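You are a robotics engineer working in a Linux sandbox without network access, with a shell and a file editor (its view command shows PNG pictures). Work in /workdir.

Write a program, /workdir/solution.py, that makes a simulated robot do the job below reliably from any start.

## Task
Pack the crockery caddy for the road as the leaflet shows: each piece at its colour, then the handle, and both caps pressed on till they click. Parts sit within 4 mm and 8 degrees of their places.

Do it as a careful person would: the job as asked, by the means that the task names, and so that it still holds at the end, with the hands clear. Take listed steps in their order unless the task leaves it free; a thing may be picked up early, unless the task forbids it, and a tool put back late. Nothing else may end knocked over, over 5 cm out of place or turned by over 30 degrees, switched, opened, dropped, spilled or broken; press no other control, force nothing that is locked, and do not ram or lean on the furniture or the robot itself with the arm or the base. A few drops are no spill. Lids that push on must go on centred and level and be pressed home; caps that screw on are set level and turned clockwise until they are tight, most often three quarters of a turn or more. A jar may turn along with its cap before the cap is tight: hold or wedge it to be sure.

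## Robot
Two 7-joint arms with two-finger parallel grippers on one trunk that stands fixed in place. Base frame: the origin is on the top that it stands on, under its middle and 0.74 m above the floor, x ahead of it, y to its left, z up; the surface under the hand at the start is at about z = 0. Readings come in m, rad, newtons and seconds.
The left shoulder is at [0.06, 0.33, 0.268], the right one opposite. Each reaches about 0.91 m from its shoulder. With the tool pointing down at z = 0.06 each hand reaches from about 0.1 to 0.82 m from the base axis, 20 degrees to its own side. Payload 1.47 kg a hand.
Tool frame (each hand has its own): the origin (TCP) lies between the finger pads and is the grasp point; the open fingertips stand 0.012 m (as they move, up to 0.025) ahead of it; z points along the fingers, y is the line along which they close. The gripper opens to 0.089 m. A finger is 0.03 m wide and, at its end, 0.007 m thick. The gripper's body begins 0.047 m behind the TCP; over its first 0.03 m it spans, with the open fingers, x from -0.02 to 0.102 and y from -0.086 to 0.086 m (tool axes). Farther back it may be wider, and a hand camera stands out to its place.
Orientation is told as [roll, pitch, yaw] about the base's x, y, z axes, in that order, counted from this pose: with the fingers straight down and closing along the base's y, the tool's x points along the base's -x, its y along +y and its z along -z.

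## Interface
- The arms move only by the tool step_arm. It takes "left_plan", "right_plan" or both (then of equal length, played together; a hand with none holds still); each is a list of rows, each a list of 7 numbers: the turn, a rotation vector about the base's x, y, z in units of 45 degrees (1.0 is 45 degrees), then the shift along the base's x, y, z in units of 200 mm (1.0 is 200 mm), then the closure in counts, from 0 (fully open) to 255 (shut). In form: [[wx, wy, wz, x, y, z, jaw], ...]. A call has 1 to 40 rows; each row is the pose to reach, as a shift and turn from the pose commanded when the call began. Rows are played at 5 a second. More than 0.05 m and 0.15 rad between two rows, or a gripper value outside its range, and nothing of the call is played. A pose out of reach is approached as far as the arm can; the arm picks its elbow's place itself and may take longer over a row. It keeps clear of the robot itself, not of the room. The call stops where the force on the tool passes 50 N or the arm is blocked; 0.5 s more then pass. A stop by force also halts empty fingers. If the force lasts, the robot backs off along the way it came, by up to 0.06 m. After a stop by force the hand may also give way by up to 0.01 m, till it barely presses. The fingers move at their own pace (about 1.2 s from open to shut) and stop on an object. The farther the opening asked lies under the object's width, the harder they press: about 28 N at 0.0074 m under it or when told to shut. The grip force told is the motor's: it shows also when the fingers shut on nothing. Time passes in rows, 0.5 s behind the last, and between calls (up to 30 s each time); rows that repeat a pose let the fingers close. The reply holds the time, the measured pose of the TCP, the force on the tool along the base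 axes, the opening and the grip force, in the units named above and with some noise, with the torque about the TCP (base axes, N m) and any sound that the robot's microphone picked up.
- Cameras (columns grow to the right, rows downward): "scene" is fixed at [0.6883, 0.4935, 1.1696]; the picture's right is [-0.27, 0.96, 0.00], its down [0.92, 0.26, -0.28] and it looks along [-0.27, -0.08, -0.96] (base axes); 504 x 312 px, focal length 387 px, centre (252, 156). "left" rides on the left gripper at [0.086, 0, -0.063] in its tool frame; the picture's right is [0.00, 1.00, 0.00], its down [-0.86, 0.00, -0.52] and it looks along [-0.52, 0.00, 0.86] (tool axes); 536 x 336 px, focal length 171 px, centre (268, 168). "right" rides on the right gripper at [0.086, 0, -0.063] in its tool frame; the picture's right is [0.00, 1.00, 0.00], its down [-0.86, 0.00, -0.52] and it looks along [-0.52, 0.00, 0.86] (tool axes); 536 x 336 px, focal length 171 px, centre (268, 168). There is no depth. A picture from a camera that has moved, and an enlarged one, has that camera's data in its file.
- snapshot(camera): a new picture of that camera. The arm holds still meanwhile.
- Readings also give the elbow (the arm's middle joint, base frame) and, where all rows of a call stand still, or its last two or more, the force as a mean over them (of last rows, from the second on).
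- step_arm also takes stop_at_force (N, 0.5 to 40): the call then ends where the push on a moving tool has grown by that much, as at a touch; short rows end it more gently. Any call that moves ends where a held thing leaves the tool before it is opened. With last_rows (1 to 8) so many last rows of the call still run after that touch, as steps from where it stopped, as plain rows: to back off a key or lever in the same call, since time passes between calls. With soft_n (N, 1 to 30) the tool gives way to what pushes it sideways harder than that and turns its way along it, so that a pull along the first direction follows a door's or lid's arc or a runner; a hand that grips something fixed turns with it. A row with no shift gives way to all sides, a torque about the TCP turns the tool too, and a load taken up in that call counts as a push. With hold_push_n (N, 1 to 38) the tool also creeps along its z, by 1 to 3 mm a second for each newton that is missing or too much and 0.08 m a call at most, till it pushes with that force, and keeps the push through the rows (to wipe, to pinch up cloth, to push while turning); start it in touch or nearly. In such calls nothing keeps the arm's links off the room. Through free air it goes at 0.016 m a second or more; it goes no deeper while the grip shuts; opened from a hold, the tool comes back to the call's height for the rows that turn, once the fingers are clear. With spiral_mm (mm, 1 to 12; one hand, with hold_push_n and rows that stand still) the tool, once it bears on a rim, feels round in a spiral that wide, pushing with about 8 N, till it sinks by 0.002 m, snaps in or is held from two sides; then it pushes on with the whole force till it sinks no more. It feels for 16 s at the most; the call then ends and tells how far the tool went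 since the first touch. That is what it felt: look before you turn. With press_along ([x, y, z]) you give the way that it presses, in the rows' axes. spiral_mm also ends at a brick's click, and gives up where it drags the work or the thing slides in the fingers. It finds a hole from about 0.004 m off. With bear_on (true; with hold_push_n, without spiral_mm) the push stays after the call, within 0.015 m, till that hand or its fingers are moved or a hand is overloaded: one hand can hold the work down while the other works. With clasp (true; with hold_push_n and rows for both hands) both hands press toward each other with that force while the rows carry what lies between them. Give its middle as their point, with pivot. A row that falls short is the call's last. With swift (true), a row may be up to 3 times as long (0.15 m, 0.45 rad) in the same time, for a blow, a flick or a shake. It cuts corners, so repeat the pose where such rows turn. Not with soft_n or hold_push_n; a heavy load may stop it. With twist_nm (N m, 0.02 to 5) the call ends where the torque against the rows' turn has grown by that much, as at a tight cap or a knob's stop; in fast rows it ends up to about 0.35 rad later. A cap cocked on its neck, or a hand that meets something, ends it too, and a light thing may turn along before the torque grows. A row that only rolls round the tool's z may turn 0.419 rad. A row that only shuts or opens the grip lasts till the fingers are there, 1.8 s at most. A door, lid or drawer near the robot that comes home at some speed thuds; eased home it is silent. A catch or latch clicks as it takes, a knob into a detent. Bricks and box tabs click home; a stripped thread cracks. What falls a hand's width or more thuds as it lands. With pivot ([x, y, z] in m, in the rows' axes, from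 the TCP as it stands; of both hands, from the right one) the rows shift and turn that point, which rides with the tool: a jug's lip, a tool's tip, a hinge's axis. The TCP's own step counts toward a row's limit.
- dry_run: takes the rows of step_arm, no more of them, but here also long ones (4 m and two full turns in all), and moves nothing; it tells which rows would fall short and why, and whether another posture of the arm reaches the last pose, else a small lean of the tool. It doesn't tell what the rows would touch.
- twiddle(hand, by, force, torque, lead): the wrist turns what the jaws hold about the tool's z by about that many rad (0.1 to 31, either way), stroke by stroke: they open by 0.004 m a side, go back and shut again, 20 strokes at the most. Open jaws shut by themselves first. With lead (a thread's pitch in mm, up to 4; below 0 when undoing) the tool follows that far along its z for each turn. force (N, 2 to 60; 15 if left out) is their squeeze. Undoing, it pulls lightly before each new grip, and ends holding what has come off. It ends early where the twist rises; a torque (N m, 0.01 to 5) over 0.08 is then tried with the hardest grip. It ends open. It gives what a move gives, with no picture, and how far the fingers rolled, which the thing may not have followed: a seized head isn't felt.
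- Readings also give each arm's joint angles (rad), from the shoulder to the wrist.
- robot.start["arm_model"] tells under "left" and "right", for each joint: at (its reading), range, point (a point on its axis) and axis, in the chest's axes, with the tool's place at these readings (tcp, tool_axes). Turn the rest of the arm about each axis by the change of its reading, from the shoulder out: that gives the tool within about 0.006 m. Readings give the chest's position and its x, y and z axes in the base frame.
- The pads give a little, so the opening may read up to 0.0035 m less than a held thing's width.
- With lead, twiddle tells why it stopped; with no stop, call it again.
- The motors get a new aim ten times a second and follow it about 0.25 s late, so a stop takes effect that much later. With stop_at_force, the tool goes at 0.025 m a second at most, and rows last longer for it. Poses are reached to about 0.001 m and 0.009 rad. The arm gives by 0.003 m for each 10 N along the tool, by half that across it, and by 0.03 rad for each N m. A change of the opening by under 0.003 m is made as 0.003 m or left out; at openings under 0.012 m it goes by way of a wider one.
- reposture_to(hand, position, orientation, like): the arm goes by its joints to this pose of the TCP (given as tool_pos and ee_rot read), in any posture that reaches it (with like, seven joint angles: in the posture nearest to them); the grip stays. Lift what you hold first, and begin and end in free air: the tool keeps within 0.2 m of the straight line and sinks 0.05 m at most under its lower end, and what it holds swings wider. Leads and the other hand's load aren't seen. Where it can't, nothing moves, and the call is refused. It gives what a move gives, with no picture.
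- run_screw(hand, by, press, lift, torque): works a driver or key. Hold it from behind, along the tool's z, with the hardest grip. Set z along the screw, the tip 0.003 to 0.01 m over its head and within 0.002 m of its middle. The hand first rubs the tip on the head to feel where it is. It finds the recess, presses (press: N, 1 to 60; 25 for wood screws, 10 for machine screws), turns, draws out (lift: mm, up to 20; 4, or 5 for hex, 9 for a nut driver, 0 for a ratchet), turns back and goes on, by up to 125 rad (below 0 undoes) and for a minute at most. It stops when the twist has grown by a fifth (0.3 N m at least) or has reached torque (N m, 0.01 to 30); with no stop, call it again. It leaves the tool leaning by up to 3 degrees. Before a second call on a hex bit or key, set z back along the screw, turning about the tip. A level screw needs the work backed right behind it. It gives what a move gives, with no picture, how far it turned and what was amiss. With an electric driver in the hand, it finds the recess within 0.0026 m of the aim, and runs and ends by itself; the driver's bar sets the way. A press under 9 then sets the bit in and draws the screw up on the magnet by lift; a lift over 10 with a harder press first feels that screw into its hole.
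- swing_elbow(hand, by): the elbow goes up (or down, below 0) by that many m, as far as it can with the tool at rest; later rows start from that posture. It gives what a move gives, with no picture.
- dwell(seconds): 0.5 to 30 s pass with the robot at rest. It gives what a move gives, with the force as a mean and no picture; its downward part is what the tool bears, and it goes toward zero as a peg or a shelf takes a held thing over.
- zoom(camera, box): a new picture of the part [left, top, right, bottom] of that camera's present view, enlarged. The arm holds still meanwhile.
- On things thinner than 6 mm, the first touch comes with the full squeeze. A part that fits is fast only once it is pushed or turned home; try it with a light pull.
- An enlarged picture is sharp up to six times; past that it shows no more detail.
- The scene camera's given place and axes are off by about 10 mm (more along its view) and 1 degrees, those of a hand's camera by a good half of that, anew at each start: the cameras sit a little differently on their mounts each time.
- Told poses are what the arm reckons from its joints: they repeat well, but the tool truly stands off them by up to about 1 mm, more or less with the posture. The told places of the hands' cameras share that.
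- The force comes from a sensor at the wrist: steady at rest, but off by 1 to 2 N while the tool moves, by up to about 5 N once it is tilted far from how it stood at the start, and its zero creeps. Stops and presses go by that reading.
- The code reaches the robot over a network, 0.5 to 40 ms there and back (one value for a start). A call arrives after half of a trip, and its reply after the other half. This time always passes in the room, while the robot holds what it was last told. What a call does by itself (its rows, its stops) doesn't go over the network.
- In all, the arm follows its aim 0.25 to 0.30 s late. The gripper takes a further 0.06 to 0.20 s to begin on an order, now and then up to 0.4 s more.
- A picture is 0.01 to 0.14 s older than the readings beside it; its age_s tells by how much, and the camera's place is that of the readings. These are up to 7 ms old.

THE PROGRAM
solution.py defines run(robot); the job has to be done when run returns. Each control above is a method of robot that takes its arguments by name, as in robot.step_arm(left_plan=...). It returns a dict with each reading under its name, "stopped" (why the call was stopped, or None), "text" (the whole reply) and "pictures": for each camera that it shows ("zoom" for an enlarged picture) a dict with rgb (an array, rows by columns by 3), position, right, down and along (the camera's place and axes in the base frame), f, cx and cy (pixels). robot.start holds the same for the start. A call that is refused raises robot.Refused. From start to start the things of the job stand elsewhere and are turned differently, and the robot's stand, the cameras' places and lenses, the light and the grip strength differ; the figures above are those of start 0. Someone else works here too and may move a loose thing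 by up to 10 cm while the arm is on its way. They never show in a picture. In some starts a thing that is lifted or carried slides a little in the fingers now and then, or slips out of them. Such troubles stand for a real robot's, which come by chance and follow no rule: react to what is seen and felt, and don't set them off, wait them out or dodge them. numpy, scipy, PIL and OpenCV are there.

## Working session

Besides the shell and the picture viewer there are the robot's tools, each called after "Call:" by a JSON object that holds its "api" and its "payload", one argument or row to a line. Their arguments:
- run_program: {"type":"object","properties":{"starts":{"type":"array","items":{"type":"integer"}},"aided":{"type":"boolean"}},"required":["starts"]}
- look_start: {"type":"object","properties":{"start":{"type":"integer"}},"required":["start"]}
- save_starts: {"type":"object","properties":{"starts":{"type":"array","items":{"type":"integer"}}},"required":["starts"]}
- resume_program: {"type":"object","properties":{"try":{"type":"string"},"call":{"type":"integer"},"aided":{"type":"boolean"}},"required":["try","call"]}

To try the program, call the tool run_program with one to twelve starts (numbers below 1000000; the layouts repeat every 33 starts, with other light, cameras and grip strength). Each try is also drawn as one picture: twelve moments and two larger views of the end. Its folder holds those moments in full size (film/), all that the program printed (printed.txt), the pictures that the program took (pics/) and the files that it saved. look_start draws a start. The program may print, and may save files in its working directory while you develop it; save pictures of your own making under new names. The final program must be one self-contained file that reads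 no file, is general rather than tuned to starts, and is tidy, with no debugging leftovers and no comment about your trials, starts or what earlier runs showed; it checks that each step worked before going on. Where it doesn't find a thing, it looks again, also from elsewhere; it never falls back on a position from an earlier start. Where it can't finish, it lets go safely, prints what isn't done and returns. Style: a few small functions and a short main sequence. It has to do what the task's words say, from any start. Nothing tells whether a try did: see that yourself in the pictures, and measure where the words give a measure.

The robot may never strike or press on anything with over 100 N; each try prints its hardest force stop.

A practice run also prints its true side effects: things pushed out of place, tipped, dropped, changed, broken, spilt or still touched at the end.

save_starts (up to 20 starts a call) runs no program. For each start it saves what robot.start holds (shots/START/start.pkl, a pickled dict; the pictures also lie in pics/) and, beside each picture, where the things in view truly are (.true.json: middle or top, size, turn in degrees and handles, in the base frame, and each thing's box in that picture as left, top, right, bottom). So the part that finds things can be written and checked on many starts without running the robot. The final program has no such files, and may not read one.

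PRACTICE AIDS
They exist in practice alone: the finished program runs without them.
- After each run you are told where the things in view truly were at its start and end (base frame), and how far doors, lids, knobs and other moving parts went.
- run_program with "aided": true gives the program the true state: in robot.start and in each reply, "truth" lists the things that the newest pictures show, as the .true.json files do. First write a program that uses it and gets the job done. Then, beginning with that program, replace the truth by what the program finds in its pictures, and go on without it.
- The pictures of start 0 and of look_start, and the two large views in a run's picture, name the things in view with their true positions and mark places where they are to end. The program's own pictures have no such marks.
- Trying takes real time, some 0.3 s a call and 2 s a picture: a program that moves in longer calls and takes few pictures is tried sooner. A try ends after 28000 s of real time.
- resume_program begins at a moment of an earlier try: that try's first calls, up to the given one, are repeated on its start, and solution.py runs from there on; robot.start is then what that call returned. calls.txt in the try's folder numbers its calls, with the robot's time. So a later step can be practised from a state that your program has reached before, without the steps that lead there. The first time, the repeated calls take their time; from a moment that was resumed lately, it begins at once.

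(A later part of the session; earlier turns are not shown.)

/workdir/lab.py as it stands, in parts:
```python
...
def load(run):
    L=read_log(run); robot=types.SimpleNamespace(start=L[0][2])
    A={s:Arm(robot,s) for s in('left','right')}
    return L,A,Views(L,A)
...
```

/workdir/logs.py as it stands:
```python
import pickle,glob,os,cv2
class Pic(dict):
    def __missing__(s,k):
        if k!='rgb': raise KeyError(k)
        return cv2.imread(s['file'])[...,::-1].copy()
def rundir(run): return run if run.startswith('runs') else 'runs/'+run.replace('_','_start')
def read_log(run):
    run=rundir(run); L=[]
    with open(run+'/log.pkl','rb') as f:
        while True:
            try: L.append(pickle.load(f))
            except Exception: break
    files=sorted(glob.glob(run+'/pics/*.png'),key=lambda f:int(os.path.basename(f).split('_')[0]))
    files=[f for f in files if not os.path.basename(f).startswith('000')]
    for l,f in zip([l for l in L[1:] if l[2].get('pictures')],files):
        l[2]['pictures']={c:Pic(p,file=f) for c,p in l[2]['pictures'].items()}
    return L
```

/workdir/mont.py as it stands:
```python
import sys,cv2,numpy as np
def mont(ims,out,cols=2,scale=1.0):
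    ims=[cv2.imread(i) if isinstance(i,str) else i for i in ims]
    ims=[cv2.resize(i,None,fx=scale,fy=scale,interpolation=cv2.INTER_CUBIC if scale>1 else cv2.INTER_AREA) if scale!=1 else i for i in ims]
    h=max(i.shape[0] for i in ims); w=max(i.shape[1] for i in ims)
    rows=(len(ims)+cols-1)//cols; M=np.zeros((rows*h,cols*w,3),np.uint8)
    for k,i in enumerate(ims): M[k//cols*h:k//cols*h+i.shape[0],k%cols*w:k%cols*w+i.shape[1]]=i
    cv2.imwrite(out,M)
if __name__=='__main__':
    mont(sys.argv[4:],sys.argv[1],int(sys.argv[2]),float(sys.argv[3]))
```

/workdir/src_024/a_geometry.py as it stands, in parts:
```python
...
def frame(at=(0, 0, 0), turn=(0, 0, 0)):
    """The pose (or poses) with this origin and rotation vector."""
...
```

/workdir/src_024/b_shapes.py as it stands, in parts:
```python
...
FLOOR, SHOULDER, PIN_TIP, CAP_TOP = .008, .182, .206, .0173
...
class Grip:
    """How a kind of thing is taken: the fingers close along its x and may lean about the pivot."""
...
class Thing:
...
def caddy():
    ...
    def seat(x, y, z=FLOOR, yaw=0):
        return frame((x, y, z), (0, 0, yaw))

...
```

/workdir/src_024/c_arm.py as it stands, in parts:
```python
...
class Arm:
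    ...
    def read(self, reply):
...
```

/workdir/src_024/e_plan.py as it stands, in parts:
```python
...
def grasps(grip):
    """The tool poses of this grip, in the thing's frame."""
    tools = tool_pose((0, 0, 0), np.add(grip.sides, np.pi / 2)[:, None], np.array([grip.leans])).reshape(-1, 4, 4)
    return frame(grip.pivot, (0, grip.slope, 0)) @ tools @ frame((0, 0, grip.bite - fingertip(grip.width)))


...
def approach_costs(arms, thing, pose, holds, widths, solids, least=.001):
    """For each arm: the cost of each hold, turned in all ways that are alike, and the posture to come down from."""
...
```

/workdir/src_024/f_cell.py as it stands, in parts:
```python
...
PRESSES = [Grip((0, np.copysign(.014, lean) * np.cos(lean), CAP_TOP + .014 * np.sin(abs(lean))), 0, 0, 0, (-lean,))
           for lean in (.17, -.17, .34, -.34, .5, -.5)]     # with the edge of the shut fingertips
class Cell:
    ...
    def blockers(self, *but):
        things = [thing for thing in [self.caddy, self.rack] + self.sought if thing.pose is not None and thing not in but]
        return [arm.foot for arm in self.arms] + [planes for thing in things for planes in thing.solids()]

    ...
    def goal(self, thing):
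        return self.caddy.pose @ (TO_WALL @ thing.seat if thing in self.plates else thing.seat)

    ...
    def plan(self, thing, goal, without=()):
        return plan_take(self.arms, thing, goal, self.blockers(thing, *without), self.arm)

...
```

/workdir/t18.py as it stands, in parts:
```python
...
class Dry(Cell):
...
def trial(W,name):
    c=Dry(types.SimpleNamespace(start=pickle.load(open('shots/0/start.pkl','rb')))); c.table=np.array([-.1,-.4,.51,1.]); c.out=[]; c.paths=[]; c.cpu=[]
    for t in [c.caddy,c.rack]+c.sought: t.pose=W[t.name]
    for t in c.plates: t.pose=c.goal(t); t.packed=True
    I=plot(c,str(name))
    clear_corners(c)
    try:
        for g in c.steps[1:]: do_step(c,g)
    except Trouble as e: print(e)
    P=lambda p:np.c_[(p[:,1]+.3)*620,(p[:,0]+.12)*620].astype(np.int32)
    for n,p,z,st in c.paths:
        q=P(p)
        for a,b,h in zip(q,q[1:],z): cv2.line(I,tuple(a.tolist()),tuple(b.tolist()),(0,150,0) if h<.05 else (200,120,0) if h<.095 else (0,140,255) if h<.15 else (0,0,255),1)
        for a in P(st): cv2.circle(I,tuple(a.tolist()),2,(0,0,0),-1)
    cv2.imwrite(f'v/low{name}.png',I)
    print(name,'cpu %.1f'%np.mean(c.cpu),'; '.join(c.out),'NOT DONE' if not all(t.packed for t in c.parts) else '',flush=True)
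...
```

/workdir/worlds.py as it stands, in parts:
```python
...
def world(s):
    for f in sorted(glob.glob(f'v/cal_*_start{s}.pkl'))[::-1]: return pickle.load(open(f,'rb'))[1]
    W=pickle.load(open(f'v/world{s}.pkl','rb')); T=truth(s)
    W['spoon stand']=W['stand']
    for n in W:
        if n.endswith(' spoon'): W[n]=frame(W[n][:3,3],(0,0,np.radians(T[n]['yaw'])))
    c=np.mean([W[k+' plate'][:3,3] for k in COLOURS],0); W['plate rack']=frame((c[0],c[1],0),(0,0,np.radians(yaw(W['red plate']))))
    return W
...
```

Call:
{"api": "run_program", "payload": {
  "starts": [165,167,169,170,173,174,175,182],
  "aided": true
}}

```text
start 165: the program ran to its end; ended at 1896 s after 1595 calls; force stops 0; side effects: none; picture: runs/024_start165/film.png
truly, at the start (base frame, m): red picnic plate middle [0.358, 0.05, 0.089], turned 97.0 degrees; red picnic cup middle [0.261, 0.843, 0.043], turned -100.0 degrees; red egg cup middle [0.413, -0.149, 0.019], turned 158.0 degrees; red picnic spoon middle [0.142, 0.417, 0.073], turned 52.0 degrees; yellow picnic plate middle [0.366, -0.022, 0.089], turned 97.0 degrees; yellow picnic cup middle [0.309, 0.566, 0.043], turned 67.0 degrees; yellow egg cup middle [0.221, -0.123, 0.019], turned -94.0 degrees; yellow picnic spoon middle [0.497, 0.579, 0.073], turned -15.0 degrees; green picnic plate middle [0.354, 0.086, 0.089], turned 97.0 degrees; green picnic cup middle [0.49, 0.77, 0.043], turned -142.0 degrees; green egg cup middle [0.498, -0.177, 0.019], turned 105.0 degrees; green picnic spoon middle [0.383, 0.706, 0.073], turned 178.0 degrees; blue picnic plate middle [0.362, 0.014, 0.089], turned 97.0 degrees; blue picnic cup middle [0.31, 0.658, 0.043], turned 166.0 degrees; blue egg cup middle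 [0.514, 0.025, 0.019], turned 123.0 degrees; blue picnic spoon middle [0.498, 0.639, 0.073], turned 133.0 degrees
truly, at the end (base frame, m): red picnic plate middle [0.266, 0.244, 0.092], turned 178.0 degrees; red picnic cup middle [0.218, 0.174, 0.051], turned 140.0 degrees; red egg cup middle [0.423, 0.175, 0.027], turned 105.0 degrees; red picnic spoon middle [0.378, 0.246, 0.081], turned 90.0 degrees; yellow picnic plate middle [0.268, 0.28, 0.092], turned 178.0 degrees; yellow picnic cup middle [0.292, 0.176, 0.051], turned 77.0 degrees; yellow egg cup middle [0.364, 0.175, 0.027], turned -62.0 degrees; yellow picnic spoon middle [0.377, 0.283, 0.081], turned 90.0 degrees; green picnic plate middle [0.267, 0.316, 0.092], turned 178.0 degrees; green picnic cup middle [0.293, 0.424, 0.051], turned 141.0 degrees; green egg cup middle [0.364, 0.425, 0.027], turned -70.0 degrees; green picnic spoon middle [0.378, 0.318, 0.081], turned 90.0 degrees; blue picnic plate middle [0.267, 0.352, 0.092], turned 176.0 degrees; blue picnic cup middle [0.219, 0.424, 0.051], turned 94.0 degrees; blue egg cup middle [0.423, 0.425, 0.027], turned 133.0 degrees; blue picnic spoon middle [0.379, 0.353, 0.081], turned 90.0 degrees
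red plate: it does not sit right
red plate: the fingers met something
salt pot: it slipped out of the fingers
not done: nothing
real s 2795 cpu s 428 MB 435

start 167: the program ran to its end; ended at 1210 s after 945 calls; force stops 0; side effects: none; picture: runs/024_start167/film.png
truly, at the start (base frame, m): red picnic plate middle [0.226, 0.003, 0.089], turned 96.0 degrees; red picnic cup middle [0.268, 0.558, 0.043], turned 92.0 degrees; red egg cup middle [0.468, -0.103, 0.019], turned -129.0 degrees; red picnic spoon middle [0.215, 0.732, 0.073], turned -178.0 degrees; yellow picnic plate middle [0.233, -0.069, 0.089], turned 96.0 degrees; yellow picnic cup middle [0.447, 0.768, 0.043], turned 41.0 degrees; yellow egg cup middle [0.441, -0.002, 0.019], turned -68.0 degrees; yellow picnic spoon middle [0.14, 0.468, 0.073], turned -42.0 degrees; green picnic plate middle [0.223, 0.039, 0.089], turned 96.0 degrees; green picnic cup middle [0.521, 0.557, 0.043], turned 43.0 degrees; green egg cup middle [0.391, 0.077, 0.019], turned 103.0 degrees; green picnic spoon middle [0.396, 0.632, 0.073], turned 147.0 degrees; blue picnic plate middle [0.23, -0.033, 0.089], turned 96.0 degrees; blue picnic cup middle [0.353, 0.757, 0.043], turned -172.0 degrees; blue egg cup middle [0.339, -0.198, 0.019], turned -15.0 degrees; blue picnic spoon middle [0.205, 0.854, 0.073], turned -14.0 degrees
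truly, at the end (base frame, m): red picnic plate middle [0.267, 0.245, 0.092], turned -179.0 degrees; red picnic cup middle [0.219, 0.174, 0.051], turned 4.0 degrees; red egg cup middle [0.424, 0.175, 0.027], turned -62.0 degrees; red picnic spoon middle [0.378, 0.246, 0.081], turned 91.0 degrees; yellow picnic plate middle [0.268, 0.28, 0.092], turned 179.0 degrees; yellow picnic cup middle [0.294, 0.175, 0.051], turned 70.0 degrees; yellow egg cup middle [0.365, 0.175, 0.027], turned -38.0 degrees; yellow picnic spoon middle [0.378, 0.282, 0.081], turned 90.0 degrees; green picnic plate middle [0.266, 0.316, 0.092], turned 179.0 degrees; green picnic cup middle [0.293, 0.426, 0.051], turned 120.0 degrees; green egg cup middle [0.365, 0.426, 0.027], turned -175.0 degrees; green picnic spoon middle [0.379, 0.318, 0.081], turned 90.0 degrees; blue picnic plate middle [0.267, 0.352, 0.092], turned 179.0 degrees; blue picnic cup middle [0.219, 0.425, 0.051], turned 119.0 degrees; blue egg cup middle [0.423, 0.426, 0.027], turned 57.0 degrees; blue picnic spoon middle [0.378, 0.354, 0.081], turned 90.0 degrees
not done: nothing
real s 1807 cpu s 189 MB 401

start 169: the program ran to its end; ended at 1313 s after 1059 calls; force stops 0; side effects: none; picture: runs/024_start169/film.png
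truly, at the start (base frame, m): red picnic plate middle [0.251, -0.009, 0.089], turned 81.0 degrees; red picnic cup middle [0.203, 0.69, 0.043], turned 57.0 degrees; red egg cup middle [0.033, 0.114, 0.019], turned -14.0 degrees; red picnic spoon middle [0.345, 0.722, 0.073], turned -72.0 degrees; yellow picnic plate middle [0.24, -0.08, 0.089], turned 81.0 degrees; yellow picnic cup middle [0.462, 0.691, 0.043], turned 173.0 degrees; yellow egg cup middle [0.447, -0.178, 0.019], turned -124.0 degrees; yellow picnic spoon middle [0.461, 0.582, 0.073], turned 96.0 degrees; green picnic plate middle [0.256, 0.027, 0.089], turned 81.0 degrees; green picnic cup middle [0.289, 0.524, 0.043], turned 112.0 degrees; green egg cup middle [0.446, 0.035, 0.019], turned -26.0 degrees; green picnic spoon middle [0.003, 0.492, 0.073], turned -6.0 degrees; blue picnic plate middle [0.245, -0.045, 0.089], turned 81.0 degrees; blue picnic cup middle [0.19, 0.588, 0.043], turned 53.0 degrees; blue egg cup middle [0.46, 0.163, 0.019], turned 157.0 degrees; blue picnic spoon middle [0.282, 0.795, 0.073], turned 59.0 degrees
truly, at the end (base frame, m): red picnic plate middle [0.227, 0.234, 0.092], turned 173.0 degrees; red picnic cup middle [0.172, 0.169, 0.051], turned -162.0 degrees; red egg cup middle [0.375, 0.154, 0.027], turned -49.0 degrees; red picnic spoon middle [0.336, 0.228, 0.081], turned 86.0 degrees; yellow picnic plate middle [0.23, 0.27, 0.092], turned 174.0 degrees; yellow picnic cup middle [0.244, 0.163, 0.051], turned 139.0 degrees; yellow egg cup middle [0.317, 0.158, 0.027], turned -151.0 degrees; yellow picnic spoon middle [0.339, 0.262, 0.081], turned 86.0 degrees; green picnic plate middle [0.233, 0.306, 0.092], turned 178.0 degrees; green picnic cup middle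 [0.265, 0.412, 0.051], turned 169.0 degrees; green egg cup middle [0.337, 0.406, 0.027], turned 31.0 degrees; green picnic spoon middle [0.341, 0.299, 0.081], turned 85.0 degrees; blue picnic plate middle [0.236, 0.342, 0.092], turned 178.0 degrees; blue picnic cup middle [0.191, 0.419, 0.051], turned 76.0 degrees; blue egg cup middle [0.395, 0.403, 0.027], turned 117.0 degrees; blue picnic spoon middle [0.344, 0.335, 0.081], turned 86.0 degrees
salt pot: it slipped out of the fingers
not done: nothing
real s 2092 cpu s 272 MB 423

start 170: the program ran to its end; ended at 1249 s after 994 calls; force stops 0; side effects: none; picture: runs/024_start170/film.png
truly, at the start (base frame, m): red picnic plate middle [0.165, 0.007, 0.089], turned 108.0 degrees; red picnic cup middle [0.239, 0.698, 0.043], turned -106.0 degrees; red egg cup middle [0.355, -0.008, 0.019], turned -32.0 degrees; red picnic spoon middle [0.333, 0.503, 0.073], turned 49.0 degrees; yellow picnic plate middle [0.186, -0.062, 0.089], turned 108.0 degrees; yellow picnic cup middle [0.251, 0.519, 0.043], turned 18.0 degrees; yellow egg cup middle [0.406, -0.118, 0.019], turned -140.0 degrees; yellow picnic spoon middle [0.404, 0.741, 0.073], turned -171.0 degrees; green picnic plate middle [0.154, 0.041, 0.089], turned 108.0 degrees; green picnic cup middle [0.335, 0.64, 0.043], turned -18.0 degrees; green egg cup middle [0.432, 0.003, 0.019], turned 27.0 degrees; green picnic spoon middle [0.337, 0.556, 0.073], turned -148.0 degrees; blue picnic plate middle [0.175, -0.027, 0.089], turned 108.0 degrees; blue picnic cup middle [0.489, 0.779, 0.043], turned 124.0 degrees; blue egg cup middle [0.433, 0.078, 0.019], turned 180.0 degrees; blue picnic spoon middle [0.324, 0.761, 0.073],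 turned 98.0 degrees
truly, at the end (base frame, m): red picnic plate middle [0.269, 0.244, 0.092], turned 178.0 degrees; red picnic cup middle [0.219, 0.175, 0.051], turned -7.0 degrees; red egg cup middle [0.422, 0.175, 0.027], turned -56.0 degrees; red picnic spoon middle [0.379, 0.245, 0.081], turned 90.0 degrees; yellow picnic plate middle [0.27, 0.28, 0.092], turned 179.0 degrees; yellow picnic cup middle [0.294, 0.175, 0.051], turned -150.0 degrees; yellow egg cup middle [0.365, 0.176, 0.027], turned -147.0 degrees; yellow picnic spoon middle [0.379, 0.282, 0.081], turned 90.0 degrees; green picnic plate middle [0.266, 0.316, 0.092], turned 177.0 degrees; green picnic cup middle [0.294, 0.426, 0.051], turned -109.0 degrees; green egg cup middle [0.366, 0.426, 0.027], turned 140.0 degrees; green picnic spoon middle [0.378, 0.318, 0.081], turned 90.0 degrees; blue picnic plate middle [0.268, 0.352, 0.092], turned 178.0 degrees; blue picnic cup middle [0.218, 0.426, 0.051], turned -78.0 degrees; blue egg cup middle [0.423, 0.425, 0.027], turned -74.0 degrees; blue picnic spoon middle [0.379, 0.354, 0.081], turned 90.0 degrees
not done: nothing
real s 1917 cpu s 195 MB 401

start 173: the program ran to its end; ended at 1414 s after 1209 calls; force stops 0; side effects: none; picture: runs/024_start173/film.png
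truly, at the start (base frame, m): red picnic plate middle [0.291, 0.051, 0.089], turned 88.0 degrees; red picnic cup middle [0.222, 0.645, 0.043], turned -57.0 degrees; red egg cup middle [0.49, 0.144, 0.019], turned -178.0 degrees; red picnic spoon middle [0.181, 0.499, 0.073], turned 149.0 degrees; yellow picnic plate middle [0.288, -0.021, 0.089], turned 88.0 degrees; yellow picnic cup middle [0.339, 0.626, 0.043], turned -10.0 degrees; yellow egg cup middle [0.371, -0.219, 0.019], turned 84.0 degrees; yellow picnic spoon middle [0.457, 0.674, 0.073], turned 156.0 degrees; green picnic plate middle [0.292, 0.087, 0.089], turned 88.0 degrees; green picnic cup middle [0.3, 0.539, 0.043], turned 80.0 degrees; green egg cup middle [0.426, -0.117, 0.019], turned 47.0 degrees; green picnic spoon middle [0.345, 0.709, 0.073], turned 5.0 degrees; blue picnic plate middle [0.289, 0.015, 0.089], turned 88.0 degrees; blue picnic cup middle [0.249, 0.841, 0.043], turned -165.0 degrees; blue egg cup middle [0.441, -0.044, 0.019], turned 106.0 degrees; blue picnic spoon middle [0.468, 0.753, 0.073], turned -8.0 degrees
truly, at the end (base frame, m): red picnic plate middle [0.267, 0.244, 0.092], turned 179.0 degrees; red picnic cup middle [0.219, 0.176, 0.051], turned 70.0 degrees; red egg cup middle [0.423, 0.176, 0.027], turned 170.0 degrees; red picnic spoon middle [0.379, 0.246, 0.081], turned 90.0 degrees; yellow picnic plate middle [0.268, 0.28, 0.092], turned 176.0 degrees; yellow picnic cup middle [0.293, 0.175, 0.051], turned 30.0 degrees; yellow egg cup middle [0.365, 0.175, 0.027], turned 52.0 degrees; yellow picnic spoon middle [0.377, 0.283, 0.081], turned 90.0 degrees; green picnic plate middle [0.267, 0.316, 0.092], turned 179.0 degrees; green picnic cup middle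 [0.293, 0.426, 0.051], turned 117.0 degrees; green egg cup middle [0.365, 0.426, 0.027], turned 169.0 degrees; green picnic spoon middle [0.378, 0.318, 0.081], turned 90.0 degrees; blue picnic plate middle [0.268, 0.353, 0.092], turned 179.0 degrees; blue picnic cup middle [0.218, 0.425, 0.051], turned -94.0 degrees; blue egg cup middle [0.424, 0.425, 0.027], turned 122.0 degrees; blue picnic spoon middle [0.378, 0.354, 0.081], turned 90.0 degrees
yellow plate: it slipped out of the fingers
yellow plate: it slipped out of the fingers
green plate: it does not sit right
not done: nothing
real s 2116 cpu s 219 MB 402

start 174: the program ran to its end; ended at 1271 s after 1027 calls; force stops 0; side effects: none; picture: runs/024_start174/film.png
truly, at the start (base frame, m): red picnic plate middle [0.186, -0.024, 0.089], turned 77.0 degrees; red picnic cup middle [0.353, 0.76, 0.043], turned -95.0 degrees; red egg cup middle [0.501, 0.114, 0.019], turned -163.0 degrees; red picnic spoon middle [0.492, 0.531, 0.073], turned -157.0 degrees; yellow picnic plate middle [0.17, -0.094, 0.089], turned 77.0 degrees; yellow picnic cup middle [0.342, 0.602, 0.043], turned 37.0 degrees; yellow egg cup middle [0.465, -0.139, 0.019], turned -78.0 degrees; yellow picnic spoon middle [0.496, 0.667, 0.073], turned 86.0 degrees; green picnic plate middle [0.194, 0.011, 0.089], turned 77.0 degrees; green picnic cup middle [0.217, 0.579, 0.043], turned -80.0 degrees; green egg cup middle [0.406, 0.062, 0.019], turned 173.0 degrees; green picnic spoon middle [0.475, 0.775, 0.073], turned -31.0 degrees; blue picnic plate middle [0.178, -0.059, 0.089], turned 77.0 degrees; blue picnic cup middle [0.213, 0.78, 0.043], turned -153.0 degrees; blue egg cup middle [0.502, 0.012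, 0.019], turned 70.0 degrees; blue picnic spoon middle [0.507, 0.603, 0.073], turned -166.0 degrees
truly, at the end (base frame, m): red picnic plate middle [0.267, 0.244, 0.092], turned 177.0 degrees; red picnic cup middle [0.221, 0.174, 0.051], turned 56.0 degrees; red egg cup middle [0.424, 0.175, 0.027], turned -143.0 degrees; red picnic spoon middle [0.379, 0.246, 0.081], turned 90.0 degrees; yellow picnic plate middle [0.268, 0.281, 0.092], turned -175.0 degrees; yellow picnic cup middle [0.295, 0.175, 0.051], turned 77.0 degrees; yellow egg cup middle [0.365, 0.175, 0.027], turned -132.0 degrees; yellow picnic spoon middle [0.379, 0.283, 0.081], turned 91.0 degrees; green picnic plate middle [0.267, 0.316, 0.092], turned 179.0 degrees; green picnic cup middle [0.293, 0.426, 0.051], turned -47.0 degrees; green egg cup middle [0.366, 0.426, 0.027], turned -52.0 degrees; green picnic spoon middle [0.379, 0.319, 0.081], turned 91.0 degrees; blue picnic plate middle [0.268, 0.352, 0.092], turned 179.0 degrees; blue picnic cup middle [0.22, 0.426, 0.051], turned -25.0 degrees; blue egg cup middle [0.422, 0.425, 0.027], turned 66.0 degrees; blue picnic spoon middle [0.379, 0.355, 0.081], turned 90.0 degrees
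green plate: a plate is not where it was
not done: nothing
real s 1895 cpu s 204 MB 401

start 175: the program ran to its end; ended at 2271 s after 1515 calls; force stops 0; side effects: none; picture: runs/024_start175/film.png
truly, at the start (base frame, m): red picnic plate middle [0.246, -0.027, 0.089], turned 98.0 degrees; red picnic cup middle [0.21, 0.626, 0.043], turned -109.0 degrees; red egg cup middle [0.461, -0.162, 0.019], turned -109.0 degrees; red picnic spoon middle [0.508, 0.641, 0.073], turned -56.0 degrees; yellow picnic plate middle [0.255, -0.098, 0.089], turned 98.0 degrees; yellow picnic cup middle [0.298, 0.478, 0.043], turned 149.0 degrees; yellow egg cup middle [0.434, -0.001, 0.019], turned -5.0 degrees; yellow picnic spoon middle [0.412, 0.7, 0.073], turned -61.0 degrees; green picnic plate middle [0.241, 0.009, 0.089], turned 98.0 degrees; green picnic cup middle [0.196, 0.509, 0.043], turned -153.0 degrees; green egg cup middle [0.29, -0.244, 0.019], turned -105.0 degrees; green picnic spoon middle [0.247, 0.702, 0.073], turned 119.0 degrees; blue picnic plate middle [0.25, -0.062, 0.089], turned 98.0 degrees; blue picnic cup middle [0.347, 0.586, 0.043], turned -71.0 degrees; blue egg cup middle [0.419, -0.09, 0.019], turned 162.0 degrees; blue picnic spoon middle [0.503, 0.419, 0.073], turned -171.0 degrees
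truly, at the end (base frame, m): red picnic plate middle [0.269, 0.194, 0.092], turned 179.0 degrees; red picnic cup middle [0.219, 0.124, 0.051], turned -55.0 degrees; red egg cup middle [0.461, -0.162, 0.019], turned -109.0 degrees; red picnic spoon middle [0.508, 0.641, 0.073], turned -56.0 degrees; yellow picnic plate middle [0.269, 0.23, 0.092], turned 179.0 degrees; yellow picnic cup middle [0.294, 0.125, 0.051], turned 84.0 degrees; yellow egg cup middle [0.434, -0.001, 0.019], turned -5.0 degrees; yellow picnic spoon middle [0.412, 0.7, 0.073], turned -61.0 degrees; green picnic plate middle [0.267, 0.266, 0.092], turned 179.0 degrees; green picnic cup middle [0.293, 0.376, 0.051], turned 139.0 degrees; green egg cup middle [0.29, -0.244, 0.019], turned -105.0 degrees; green picnic spoon middle [0.247, 0.702, 0.073], turned 119.0 degrees; blue picnic plate middle [0.269, 0.302, 0.092], turned 179.0 degrees; blue picnic cup middle [0.481, 0.77, 0.043], turned 76.0 degrees; blue egg cup middle [0.419, -0.09, 0.019], turned 162.0 degrees; blue picnic spoon middle [0.503, 0.419, 0.073], turned -171.0 degrees
green plate: it slipped out of the fingers
green plate: it does not sit right
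blue cup: it slipped out of the fingers
a step could not be finished
not done: blue cup, red egg cup, yellow egg cup, green egg cup, blue egg cup, red spoon, yellow spoon, green spoon, blue spoon, salt pot, handle, right cap, left cap
real s 3821 cpu s 1179 MB 455

start 182: the program ran to its end; ended at 1220 s after 971 calls; force stops 0; side effects: none; picture: runs/024_start182/film.png
truly, at the start (base frame, m): red picnic plate middle [0.265, 0.009, 0.089], turned 100.0 degrees; red picnic cup middle [0.192, 0.752, 0.043], turned 86.0 degrees; red egg cup middle [0.489, -0.168, 0.019], turned 52.0 degrees; red picnic spoon middle [0.529, 0.328, 0.073], turned 175.0 degrees; yellow picnic plate middle [0.276, -0.062, 0.089], turned 100.0 degrees; yellow picnic cup middle [0.293, 0.845, 0.043], turned 75.0 degrees; yellow egg cup middle [0.423, -0.01, 0.019], turned 171.0 degrees; yellow picnic spoon middle [0.461, 0.724, 0.073], turned -79.0 degrees; green picnic plate middle [0.259, 0.044, 0.089], turned 100.0 degrees; green picnic cup middle [0.189, 0.541, 0.043], turned -10.0 degrees; green egg cup middle [0.404, 0.075, 0.019], turned -104.0 degrees; green picnic spoon middle [0.268, 0.599, 0.073], turned 24.0 degrees; blue picnic plate middle [0.271, -0.027, 0.089], turned 100.0 degrees; blue picnic cup middle [0.344, 0.632, 0.043], turned 66.0 degrees; blue egg cup middle [0.505, 0.09, 0.019], turned 64.0 degrees; blue picnic spoon middle [0.401, 0.731, 0.073], turned -163.0 degrees
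truly, at the end (base frame, m): red picnic plate middle [0.269, 0.244, 0.092], turned 179.0 degrees; red picnic cup middle [0.22, 0.174, 0.051], turned -155.0 degrees; red egg cup middle [0.424, 0.175, 0.027], turned 159.0 degrees; red picnic spoon middle [0.378, 0.246, 0.081], turned 90.0 degrees; yellow picnic plate middle [0.269, 0.28, 0.092], turned 179.0 degrees; yellow picnic cup middle [0.292, 0.175, 0.051], turned -100.0 degrees; yellow egg cup middle [0.366, 0.175, 0.027], turned -179.0 degrees; yellow picnic spoon middle [0.378, 0.282, 0.081], turned 90.0 degrees; green picnic plate middle [0.269, 0.316, 0.092], turned 176.0 degrees; green picnic cup middle [0.294, 0.426, 0.051], turned -101.0 degrees; green egg cup middle [0.366, 0.424, 0.027], turned -47.0 degrees; green picnic spoon middle [0.379, 0.317, 0.081], turned 90.0 degrees; blue picnic plate middle [0.27, 0.352, 0.092], turned 178.0 degrees; blue picnic cup middle [0.22, 0.426, 0.051], turned -166.0 degrees; blue egg cup middle [0.424, 0.425, 0.027], turned 111.0 degrees; blue picnic spoon middle [0.378, 0.354, 0.081], turned 90.0 degrees
not done: nothing
real s 1862 cpu s 184 MB 402
```

```bash
cd /workdir; export OMP_NUM_THREADS=1; python score.py 024 2>&1 | cut -c1-220; grep -n -E "TROUBLE|ASIDE|fallen|search|blue cup|doubt" runs/024_start175/notes.txt | cut -c1-150 | head -60; grep -c . v/bench_all.txt; grep BAD v/bench_all.txt
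```

```text
165 (-1.6 -1.9|2.5 l0) (0.3 -1.9|1.9 l0) (-0.7 -1.9|2.0 l0) (-0.7 -1.9|2.0 l1) others max 1.5 spoon tilt [0, 0, 0, 0]
167 (-1.4 -1.0|1.7 l0) (-0.3 -2.0|2.0 l0) (-2.2 -2.0|3.0 l0) (-1.1 -2.0|2.3 l0) others max 1.0 spoon tilt [0, 0, 0, 0]
169 (1.2 -2.0|2.3 l0) (1.3 -1.9|2.3 l0) (1.5 -1.7|2.3 l0) (1.6 -1.6|2.3 l0) others max 1.4 spoon tilt [0, 0, 0, 0]
170 (0.7 -2.4|2.5 l0) (1.7 -2.4|2.9 l0) (-2.4 -2.4|3.3 l0) (-0.4 -2.4|2.4 l0) others max 1.6 spoon tilt [0, 0, 0, 0]
173 (-1.0 -2.4|2.6 l0) (-0.0 -2.4|2.4 l0) (-1.0 -2.4|2.6 l0) (0.0 -1.4|1.4 l0) others max 1.2 spoon tilt [0, 0, 0, 0]
174 (-2.0 -2.2|3.0 l0) (-0.9 -1.2|1.5 l-1) (-1.8 -2.2|2.8 l0) (-0.7 -2.2|2.3 l0) others max 1.6 spoon tilt [0, 0, 0, 0]
175 (36.3 -81.1|88.9 l0) (14.9 -88.2|89.4 l0) (-8.1 -96.4|96.7 l0) (-27.8 -102.2|105.9 l0) others max 637.9 spoon tilt [0, 0, 0, 0]
182 (0.5 -2.1|2.1 l0) (0.5 -2.1|2.1 l0) (0.4 -2.1|2.1 l1) (1.3 -2.1|2.4 l0) others max 1.3 spoon tilt [0, 0, 0, 0]
21: 160 TROUBLE green plate it slipped out of the fingers
27: 245   there blue cup [-0.273 0.237 -0.000] 0.656
42: 245   search green plate [0.236 0.011 0.088] 0.592
85: 417 blue cup 4.806 left tilt 38.961
86: 429   there blue cup [0.278 -0.625 -0.001] 0.911
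90: 437 TROUBLE blue cup it slipped out of the fingers
93: 519   there blue cup [-2.3 1.3 -0.0] 0.044
108: 519   fallen blue cup 0.034 0.377 [-0.595 -0.802 0.052 0.257 0.516 0.026]
109: 519   fallen blue cup 0.377 0.377 [-0.598 -0.800 0.052 0.258 0.517 0.026]
110: 519   search blue cup [0.257 0.516 0.026] 0.377
111: 519   fallen yellow cup 0.057 0.269 [0.1 -1.0 0.1 0.3 0.2 0.0]
112: 519   fallen yellow cup 0.269 0.478 [-0.455 -0.730 0.510 0.286 0.469 0.022]
113: 519   search yellow cup [0.286 0.469 0.022] 0.478
118: 519 ASIDE yellow cup [0.320 0.569] [0.0 0.0 1.0]
127: 632   there blue cup [-0.149 0.067 0.000] 0.577
141: 632   fallen yellow cup 0.536 0.278 [0.0 -1.0 0.1 0.3 0.2 0.0]
142: 632   fallen yellow cup 0.536 0.541 [0.0 -0.0 1.0 0.3 0.6 0.0]
143: 632   search yellow cup [0.322 0.570 -0.000] 0.536
166: 697 ASIDE blue cup [0.217 0.509] [1.0 0.0 0.1]
167: 697 blue cup 6.340 left tilt -21.825
168: 705   there blue cup [1.0 -2.2 -0.0] 0.587
187: 809   fallen blue cup 0.118 0.517 [1.0 0.0 0.1 0.2 0.5 0.0]
188: 809   fallen blue cup 0.517 0.518 [1.0 0.0 0.1 0.2 0.5 0.0]
189: 809   search blue cup [0.217 0.505 0.026] 0.517
194: 809 ASIDE blue cup [0.400 -0.271] [0.0 0.0 1.0]
195: 809 blue cup 3.059 left tilt 28.595
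196: 818   there blue cup [0.019 -0.568 -0.001] 0.647
215: 925   fallen blue cup 0.573 0.275 [0.1 1.0 0.1 0.4 -0.3 0.0]
216: 925   fallen blue cup 0.573 0.570 [0.0 0.0 1.0 0.4 -0.3 0.0]
217: 925   search blue cup [0.401 -0.271 -0.000] 0.573
222: 925 ASIDE blue cup [0.480 0.769] [0.0 0.0 1.0]
223: 925 blue cup 0.425 left tilt -9.740
224: 934   there blue cup [0.620 -0.920 -0.001] 0.838
231: 965 ASIDE blue cup [0.400 -0.271] [0.0 0.0 1.0]
232: 965 blue cup 0.458 left tilt 9.740
233: 976   there blue cup [1.9 1.0 -0.0] 0.835
240:1005 ASIDE blue cup [0.480 0.769] [0.0 0.0 1.0]
241:1005 blue cup 0.452 left tilt 9.740
242:1013   there blue cup [1.1 -0.5 -0.0] 0.911
249:1042 ASIDE blue cup [0.400 -0.271] [0.0 0.0 1.0]
250:1042 blue cup 0.458 left tilt 9.740
251:1051   there blue cup [1.2 0.5 -0.0] 0.848
258:1083 ASIDE blue cup [0.480 0.769] [0.0 0.0 1.0]
259:1083 blue cup 0.452 left tilt 9.740
260:1091   there blue cup [0.247 -0.801 -0.000] 0.920
267:1119 ASIDE blue cup [0.400 -0.271] [0.0 0.0 1.0]
268:1119 blue cup 0.458 left tilt 9.740
269:1128   there blue cup [0.143 0.589 -0.001] 0.848
276:1158 ASIDE blue cup [0.480 0.769] [0.0 0.0 1.0]
277:1158 blue cup 0.452 left tilt 9.740
278:1167   there blue cup [0.6 -1.5 -0.0] 0.921
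285:1195 ASIDE blue cup [0.400 -0.271] [0.0 0.0 1.0]
286:1195 blue cup 0.458 left tilt 9.740
287:1203   there blue cup [0.193 0.191 -0.001] 0.836
294:1232 ASIDE blue cup [0.480 0.769] [0.0 0.0 1.0]
295:1232 blue cup 0.452 left tilt 9.740
296:1240   there blue cup [0.5 -1.6 -0.0] 0.908
303:1269 ASIDE blue cup [0.400 -0.271] [0.0 0.0 1.0]
304:1269 blue cup 0.458 left tilt 9.740
305:1277   doubt blue cup 0.005 0.647 [35.0 69.8 -0.0]
70
15 021_68 red cup t94 z32 lie 0.42 e4 a-7 56s BAD
19 021_68 green spoon t42 z101 free 0.48 e54 a97 58s BAD
20 021_68 blue spoon t49 z281 up 0.25 e211 a-49 32s BAD
21 021_69 red cup t88 z28 free 0.37 e421 a60 48s BAD
42 021_71 green cup t47 z59 free 0.27 e39 a48 48s BAD
43 021_71 red spoon t90 z6 free 0.33 e297 a-4 55s BAD
46 021_71 blue spoon t96 z14 up 0.27 e102 a-96 43s BAD
```

```bash
cd /workdir; export OMP_NUM_THREADS=1; grep -h "doubt" runs/0{1[3-9],2}*/notes.txt | awk '$(NF-3)+0>0 || 1' | python -c "
import sys,re
for l in sys.stdin:
    m=re.match(r' *(\d+)   doubt (.*?) ([\d.]+) ([\d.]+) (.*)',l)
    if m and float(m[4])>.3+float(m[3]): print(m[1],m[2],m[5],end='; ')
"; echo; python - <<'E'
import glob,pickle,numpy as np
from logs import *
for d in sorted(glob.glob('runs/0*_start*')):
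    if d[5:8]<'013': continue
    try: L=read_log(d)
    except Exception: continue
    P=[(i,t['centre'],t.get('yaw')) for i,l in enumerate(L) for t in l[2].get('truth',[]) if 'caddy' in t['name']]
    if not P: continue
    j=[k for k in range(1,len(P)) if np.linalg.norm(np.subtract(P[k][1],P[k-1][1]))>.008]
    if j or abs(P[0][1][1]-.3)>.01: print(d[5:],P[0][1:],[P[k] for k in j][:3])
E
```

```text
269 blue cup [-51.6 34.5 0.0]; 473 blue egg cup [-94.3 -31.0 0.0]; 529 yellow cup [18.8 54.3 0.0]; 236 red cup [62.6 4.1 -0.0]; 381 green plate [35.3 -7.6 -2.9]; 297 yellow cup [-54.2 45.0 -0.0]; 386 yellow cup [57.1 59.0 0.0]; 373 blue cup [-32.4 42.7 -0.0]; 770 handle [1.9 -81.2 -0.0]; 326 green cup [-43.7 -40.0 0.0]; 233 red cup [-75.3 19.5 -0.0]; 228 blue plate [-0.5 2.2 2.0]; 511 blue cup [-5.2 3.3 -0.0]; 695 salt pot [23.1 71.0 -0.0]; 270 blue cup [-66.0 -19.0 -0.0]; 436 yellow cup [38.5 48.1 -0.0]; 490 yellow egg cup [61.8 51.7 -0.0]; 571 green cup [17.0 88.6 0.0]; 1356 yellow egg cup [13.2 -1.5 -15.6]; 468 yellow cup [-84.2 9.5 -0.0]; 2586 spoon stand [14.2 104.4 -0.0]; 2598 green cup [-42.6 109.0 -30.3]; 2687 caddy [-33.4 145.2 0.0]; 431 blue cup [-28.2 -50.9 -0.0]; 1098 red cup [52.1 64.2 -0.0]; 179 blue plate [57.1 -21.0 0.6]; 683 red egg cup [8.8 63.8 -0.0]; 440 green cup [41.6 66.0 0.0]; 678 green cup [-25.4 56.3 0.0]; 1108 yellow cup [50.8 31.7 -4.3]; 2013 yellow cup [54.0 35.5 -4.4]; 984 green cup [27.9 12.3 -4.1]; 992 green cup [17.5 8.3 -0.0]; 999 green cup [-18.3 -8.0 0.0]; 1087 green cup [26.9 4.5 -3.9]; 1095 green cup [15.7 7.3 0.0]; 1102 green cup [-15.9 -7.4 0.0]; 1480 green cup [27.5 -19.2 -3.9]; 1601 green cup [10.8 41.0 -4.7]; 439 red cup [46.5 -37.0 0.0]; 218 red cup [-11.6 87.6 -0.0]; 571 red cup [62.7 31.3 -0.0]; 311 yellow cup [33.8 89.2 0.0];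 155 green plate [85.7 -17.2 0.4]; 1277 blue cup [35.0 69.8 -0.0]; 313 yellow cup [17.3 -63.6 0.0]; 
015_start15 ([0.011, 0.69, 0.133], 85.0) [(171, [0.315, 0.3, 0.103], 90.0)]
```

```bash
cd /workdir; export OMP_NUM_THREADS=1; python - <<'E'
from lab import *
seen={}
for f in sorted(glob.glob('v/first_*.pkl')):
    s=int(f.split('start')[1][:-4])%33; W,table,_=pickle.load(open(f,'rb'))
    p=W['caddy']; seen[s]='%d:(%.3f %.3f %.0f)'%(s,p[0,3],p[1,3],np.degrees(np.arctan2(p[1,0],p[0,0])))
print(*[seen[k] for k in sorted(seen)])
E
cat worlds.py | head -9; grep -E "^ *[0-9]+ [a-z]+ cup |ASIDE" runs/024_start175/notes.txt | head -12; grep -E "^ *[0-9]+ [a-z]+ cup |ASIDE" runs/018_start10/notes.txt | head
```

```text
0:(0.269 0.299 0) 1:(0.268 0.300 0) 2:(0.269 0.300 0) 3:(0.268 0.300 0) 4:(0.231 0.290 -4) 5:(0.267 0.301 0) 6:(0.268 0.300 0) 7:(0.268 0.250 0) 8:(0.268 0.299 0) 9:(0.270 0.301 0) 10:(0.268 0.251 0) 11:(0.268 0.299 -0) 12:(0.267 0.299 0) 13:(0.268 0.299 0) 14:(0.268 0.300 -0) 15:(0.267 0.299 -0) 16:(0.269 0.300 0) 17:(0.269 0.301 0) 18:(0.268 0.299 -0) 19:(0.267 0.300 0)
from lab import *
def world(s):
    for f in sorted(glob.glob(f'v/cal_*_start{s}.pkl'))[::-1]: return pickle.load(open(f,'rb'))[1]
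    W=pickle.load(open(f'v/world{s}.pkl','rb')); T=truth(s)
    W['spoon stand']=W['stand']
    for n in W:
        if n.endswith(' spoon'): W[n]=frame(W[n][:3,3],(0,0,np.radians(T[n]['yaw'])))
    c=np.mean([W[k+' plate'][:3,3] for k in COLOURS],0); W['plate rack']=frame((c[0],c[1],0),(0,0,np.radians(yaw(W['red plate']))))
    return W
 382 red cup 2.575 left tilt -29.221
 417 blue cup 4.806 left tilt 38.961
 519 ASIDE yellow cup [0.320 0.569] [0.0 0.0 1.0]
 519 yellow cup 16.567 left tilt -10.040
 632 yellow cup 2.858 left tilt -29.221
 665 green cup 1.950 left tilt -38.961
 697 ASIDE blue cup [0.217 0.509] [1.0 0.0 0.1]
 697 blue cup 6.340 left tilt -21.825
 809 ASIDE blue cup [0.400 -0.271] [0.0 0.0 1.0]
 809 blue cup 3.059 left tilt 28.595
 925 ASIDE blue cup [0.480 0.769] [0.0 0.0 1.0]
 925 blue cup 0.425 left tilt -9.740
 308 red cup 2.502 left tilt -29.221
 340 blue cup 4.790 left tilt 38.961
 376 yellow cup 2.703 left tilt -29.221
 388 yellow cup 2.700 left tilt -29.221
 417 green cup 3.343 left tilt -29.221
```

```bash
cd /workdir; export OMP_NUM_THREADS=1; cat > t41.py <<'E'
"""Is each place reachable, in order, when the caddy stands elsewhere?"""
from t18 import *
W=world(0)
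for x,y,a in eval(sys.argv[1]):
    c=Dry(types.SimpleNamespace(start=pickle.load(open('shots/0/start.pkl','rb')))); c.table=np.array([-.1,-.4,.56,1.])
    c.caddy.pose=frame((x,y,0),(0,0,np.radians(a))); c.sought[0].pose=W['leaflet']; out=[]
    for t in c.parts:
        w=c.plan(replace(t,pose=c.goal(t)),c.goal(t)); t.pose=c.goal(t); t.packed=True
        if not w or w.cost>9: out.append('%s %s'%(t.name,'%.0f%s'%(w.cost,w.arm.side[0]) if w else 'NONE'))
    print(x,y,a,'; '.join(out),flush=True)
E
python t41.py "[(x,y,0) for x in (.2,.23,.268,.32) for y in (.2,.25,.3,.35)]+[(.23,.29,-10),(.23,.29,10),(.268,.3,15),(.268,.3,-15),(.268,.25,10),(.268,.25,-10)]"
```

```text
0.2 0.2 0 blue cup NONE; yellow spoon NONE; green spoon NONE; blue spoon NONE; left cap 17l
0.2 0.25 0 blue cup NONE; yellow spoon NONE; green spoon NONE; blue spoon NONE; left cap NONE
0.2 0.3 0 yellow spoon NONE; green spoon NONE; blue spoon NONE; left cap NONE
0.2 0.35 0 yellow spoon NONE; green spoon NONE; blue spoon NONE; handle 10l; right cap 12l; left cap 32l
0.23 0.2 0 blue cup 23l; yellow spoon NONE; green spoon NONE; blue spoon NONE; left cap NONE
0.23 0.25 0 blue cup 11l; yellow spoon NONE; green spoon NONE; blue spoon NONE; left cap 25l
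0.23 0.3 0 yellow spoon NONE; green spoon NONE; blue spoon NONE; left cap NONE
0.23 0.35 0 yellow spoon NONE; green spoon NONE; blue spoon NONE; right cap 14l; left cap NONE
0.268 0.2 0 blue cup 12l; yellow spoon NONE; green spoon NONE; blue spoon NONE; left cap 11l
0.268 0.25 0 yellow spoon NONE; green spoon NONE; blue spoon NONE; left cap 15l
0.268 0.3 0 yellow spoon NONE; green spoon NONE; blue spoon NONE; left cap 10l
0.268 0.35 0 yellow spoon NONE; green spoon NONE; blue spoon NONE
0.32 0.2 0 yellow spoon NONE; green spoon NONE; blue spoon NONE
0.32 0.25 0 yellow spoon NONE; green spoon NONE; blue spoon NONE
0.32 0.3 0 yellow spoon NONE; green spoon NONE; blue spoon NONE
0.32 0.35 0 yellow spoon NONE; green spoon NONE; blue spoon NONE
0.23 0.29 -10 yellow spoon NONE; green spoon NONE; blue spoon NONE; left cap 13l
0.23 0.29 10 blue cup 11l; yellow spoon NONE; green spoon NONE; blue spoon NONE; left cap 3186l
0.268 0.3 15 yellow spoon NONE; green spoon NONE; blue spoon NONE; left cap 20l
0.268 0.3 -15 yellow spoon NONE; green spoon NONE; blue spoon NONE
0.268 0.25 10 blue cup 12l; yellow spoon NONE; green spoon NONE; blue spoon NONE; left cap 18l
0.268 0.25 -10 yellow spoon NONE; green spoon NONE; blue spoon NONE; left cap 13l
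```

```bash
cd /workdir; export OMP_NUM_THREADS=1; python - <<'E'
s=open('t41.py').read()
s=s.replace("w=c.plan(replace(t,pose=c.goal(t)),c.goal(t));","w=min([w for p in SP for w in [c.plan(replace(t,pose=frame((*p,0))@frame((0,0,t.seat[2,3]-FLOOR if t in c.plates else 0))),c.goal(t))] if w],key=lambda w:w.cost,default=None);")
s=s.replace("W=world(0)","W=world(0); SP=[(.35,.65),(.35,-.05)]")
s=s.replace("    print(x,y,a","""    for t in c.caps:
        w=c.plan(replace(t,grips=PRESSES),t.pose,[t])
        if not w or w.cost>9: out.append('press %s %s'%(t.name,'%.0f%s'%(w.cost,w.arm.side[0]) if w else 'NONE'))
    print(x,y,a""")
open('t41.py','w').write(s)
E
python t41.py "[(x,y,0) for x in (.2,.23,.268) for y in (.2,.25,.3,.35)]+[(.23,.29,-10),(.23,.29,10),(.268,.3,15),(.268,.3,-15),(.268,.25,10),(.268,.25,-10)]"
```

```text
0.2 0.2 0 blue cup NONE; left cap 11l; press left cap 13l
0.2 0.25 0 blue cup 12l; left cap NONE; press left cap 18l
0.2 0.3 0 left cap NONE; press right cap 9l; press left cap 22l
0.2 0.35 0 left cap 18l; press right cap 13l; press left cap 19l
0.23 0.2 0 blue cup 11l; left cap NONE; press left cap 11l
0.23 0.25 0 left cap 14l; press left cap 15l
0.23 0.3 0 left cap NONE; press left cap 13l
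0.23 0.35 0 left cap NONE; press right cap 11l; press left cap 12l
0.268 0.2 0 
0.268 0.25 0 left cap 9l; press left cap 11l
0.268 0.3 0 
0.268 0.35 0 
0.23 0.29 -10 press left cap 12l
0.23 0.29 10 left cap 1595l; press left cap 14l
0.268 0.3 15 left cap 11l; press left cap 10l
0.268 0.3 -15 
0.268 0.25 10 left cap 11l; press left cap 11l
0.268 0.25 -10 press left cap 11l
```

```bash
cd /workdir; export OMP_NUM_THREADS=1; cat > t42.py <<'E'
from t18 import *
W=world(0)
for x,y,a in eval(sys.argv[1]):
    c=Dry(types.SimpleNamespace(start=pickle.load(open('shots/0/start.pkl','rb')))); c.table=np.array([-.1,-.4,.56,1.])
    c.caddy.pose=frame((x,y,0),(0,0,np.radians(a))); c.sought[0].pose=W['leaflet']; out=[]
    for t in c.parts: t.pose=c.goal(t); t.packed=True
    t=c.caps[1]; S=c.blockers(t); print(x,y,a)
    for name,mk in [('now',lambda l:Grip((0,0,.011),.006,.0228,.042,(l,))),('corner',lambda l:Grip((0,np.copysign(.009,-l)*np.cos(l),.005+.009*abs(np.sin(l))),0,.0228,.042,(l,)))]:
        row=[]
        for l in (-1.02,-.85,-.68,-.5,-.34,-.17,0,.17,.34,.5,.68,.85,1.02):
            g=mk(l); row.append('%.2f:%s'%(l,'/'.join('%.0f'%k.min() if np.isfinite(k.min()) else '-' for k,_ in approach_costs(c.arms,t,t.pose,grasps(g),(g.loose,g.width),S))))
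        print('  ',name,*row)
E
python t42.py "[(.268,.3,0),(.23,.3,0),(.23,.35,0),(.2,.3,0),(.23,.2,0)]"; grep -c . v/bench_all.txt; grep BAD v/bench_all.txt; grep -h -E "^ *[0-9]+ (left|right) cap [0-9]|press " runs/024*/notes.txt
```

```text
0.268 0.3 0
   now -1.02:-/- -0.85:-/- -0.68:-/- -0.50:-/- -0.34:-/- -0.17:-/5 0.00:-/6 0.17:-/5 0.34:-/- 0.50:-/- 0.68:-/- 0.85:-/- 1.02:-/-
   corner -1.02:-/- -0.85:-/- -0.68:-/4 -0.50:-/4 -0.34:-/6 -0.17:-/7 0.00:-/5 0.17:-/7 0.34:-/6 0.50:-/4 0.68:-/4 0.85:-/- 1.02:-/-
0.23 0.3 0
   now -1.02:-/- -0.85:-/- -0.68:-/- -0.50:-/- -0.34:-/- -0.17:-/- 0.00:-/- 0.17:-/- 0.34:-/- 0.50:-/- 0.68:-/- 0.85:-/- 1.02:-/-
   corner -1.02:-/- -0.85:-/- -0.68:-/5 -0.50:-/6 -0.34:-/- -0.17:-/- 0.00:-/- 0.17:-/- 0.34:-/- 0.50:-/6 0.68:-/5 0.85:-/- 1.02:-/-
0.23 0.35 0
   now -1.02:-/- -0.85:-/- -0.68:-/- -0.50:-/- -0.34:-/- -0.17:-/- 0.00:-/- 0.17:-/- 0.34:-/- 0.50:-/- 0.68:-/- 0.85:-/- 1.02:-/-
   corner -1.02:-/- -0.85:-/- -0.68:-/5 -0.50:-/5 -0.34:-/5 -0.17:-/10 0.00:-/- 0.17:-/10 0.34:-/5 0.50:-/5 0.68:-/5 0.85:-/- 1.02:-/-
0.2 0.3 0
   now -1.02:-/- -0.85:-/- -0.68:-/- -0.50:-/- -0.34:-/- -0.17:-/- 0.00:-/- 0.17:-/- 0.34:-/- 0.50:-/- 0.68:-/- 0.85:-/- 1.02:-/-
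   corner -1.02:-/- -0.85:-/- -0.68:-/8 -0.50:-/10 -0.34:-/822 -0.17:-/- 0.00:-/- 0.17:-/- 0.34:-/826 0.50:-/10 0.68:-/9 0.85:-/- 1.02:-/-
0.23 0.2 0
   now -1.02:-/- -0.85:-/- -0.68:-/- -0.50:-/- -0.34:-/- -0.17:-/- 0.00:-/- 0.17:-/- 0.34:-/- 0.50:-/- 0.68:-/- 0.85:-/- 1.02:-/-
   corner -1.02:-/- -0.85:-/- -0.68:-/164 -0.50:-/192 -0.34:-/6 -0.17:-/- 0.00:-/- 0.17:-/- 0.34:-/6 0.50:-/6 0.68:-/6 0.85:-/- 1.02:-/-
92
15 021_68 red cup t94 z32 lie 0.42 e4 a-7 56s BAD
19 021_68 green spoon t42 z101 free 0.48 e54 a97 58s BAD
20 021_68 blue spoon t49 z281 up 0.25 e211 a-49 32s BAD
21 021_69 red cup t88 z28 free 0.37 e421 a60 48s BAD
42 021_71 green cup t47 z59 free 0.27 e39 a48 48s BAD
43 021_71 red spoon t90 z6 free 0.33 e297 a-4 55s BAD
46 021_71 blue spoon t96 z14 up 0.27 e102 a-96 43s BAD
1466 right cap 5.159 left tilt -9.740
1503 press 5.079 right -9.740
1526 left cap 7.913 left tilt -9.740
1563 press 8.419 left -9.740
 819 right cap 5.853 left tilt 0.000
 852 press 5.121 right -9.740
 875 left cap 7.663 left tilt -9.740
 914 press 8.292 left -9.740
 928 right cap 6.445 left tilt 0.000
 965 press 4.946 left -9.740
 983 left cap 10.210 left tilt -9.740
1020 press 11.891 left -19.481
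 853 right cap 8.628 left tilt 9.740
 895 press 5.135 right -9.740
 919 left cap 7.648 left tilt -9.740
 961 press 8.220 left -9.740
1075 right cap 6.465 left tilt -9.740
1108 press 5.135 right -9.740
1131 left cap 7.702 left tilt -9.740
1173 press 8.170 left -9.740
 892 right cap 9.968 left tilt 9.740
 928 press 5.122 right -9.740
 952 left cap 7.630 left tilt -9.740
 993 press 8.189 left -9.740
 843 right cap 4.986 left tilt -0.000
 885 press 4.973 left -9.740
 900 left cap 6.559 left tilt -9.740
 938 press 8.202 left -9.740
```

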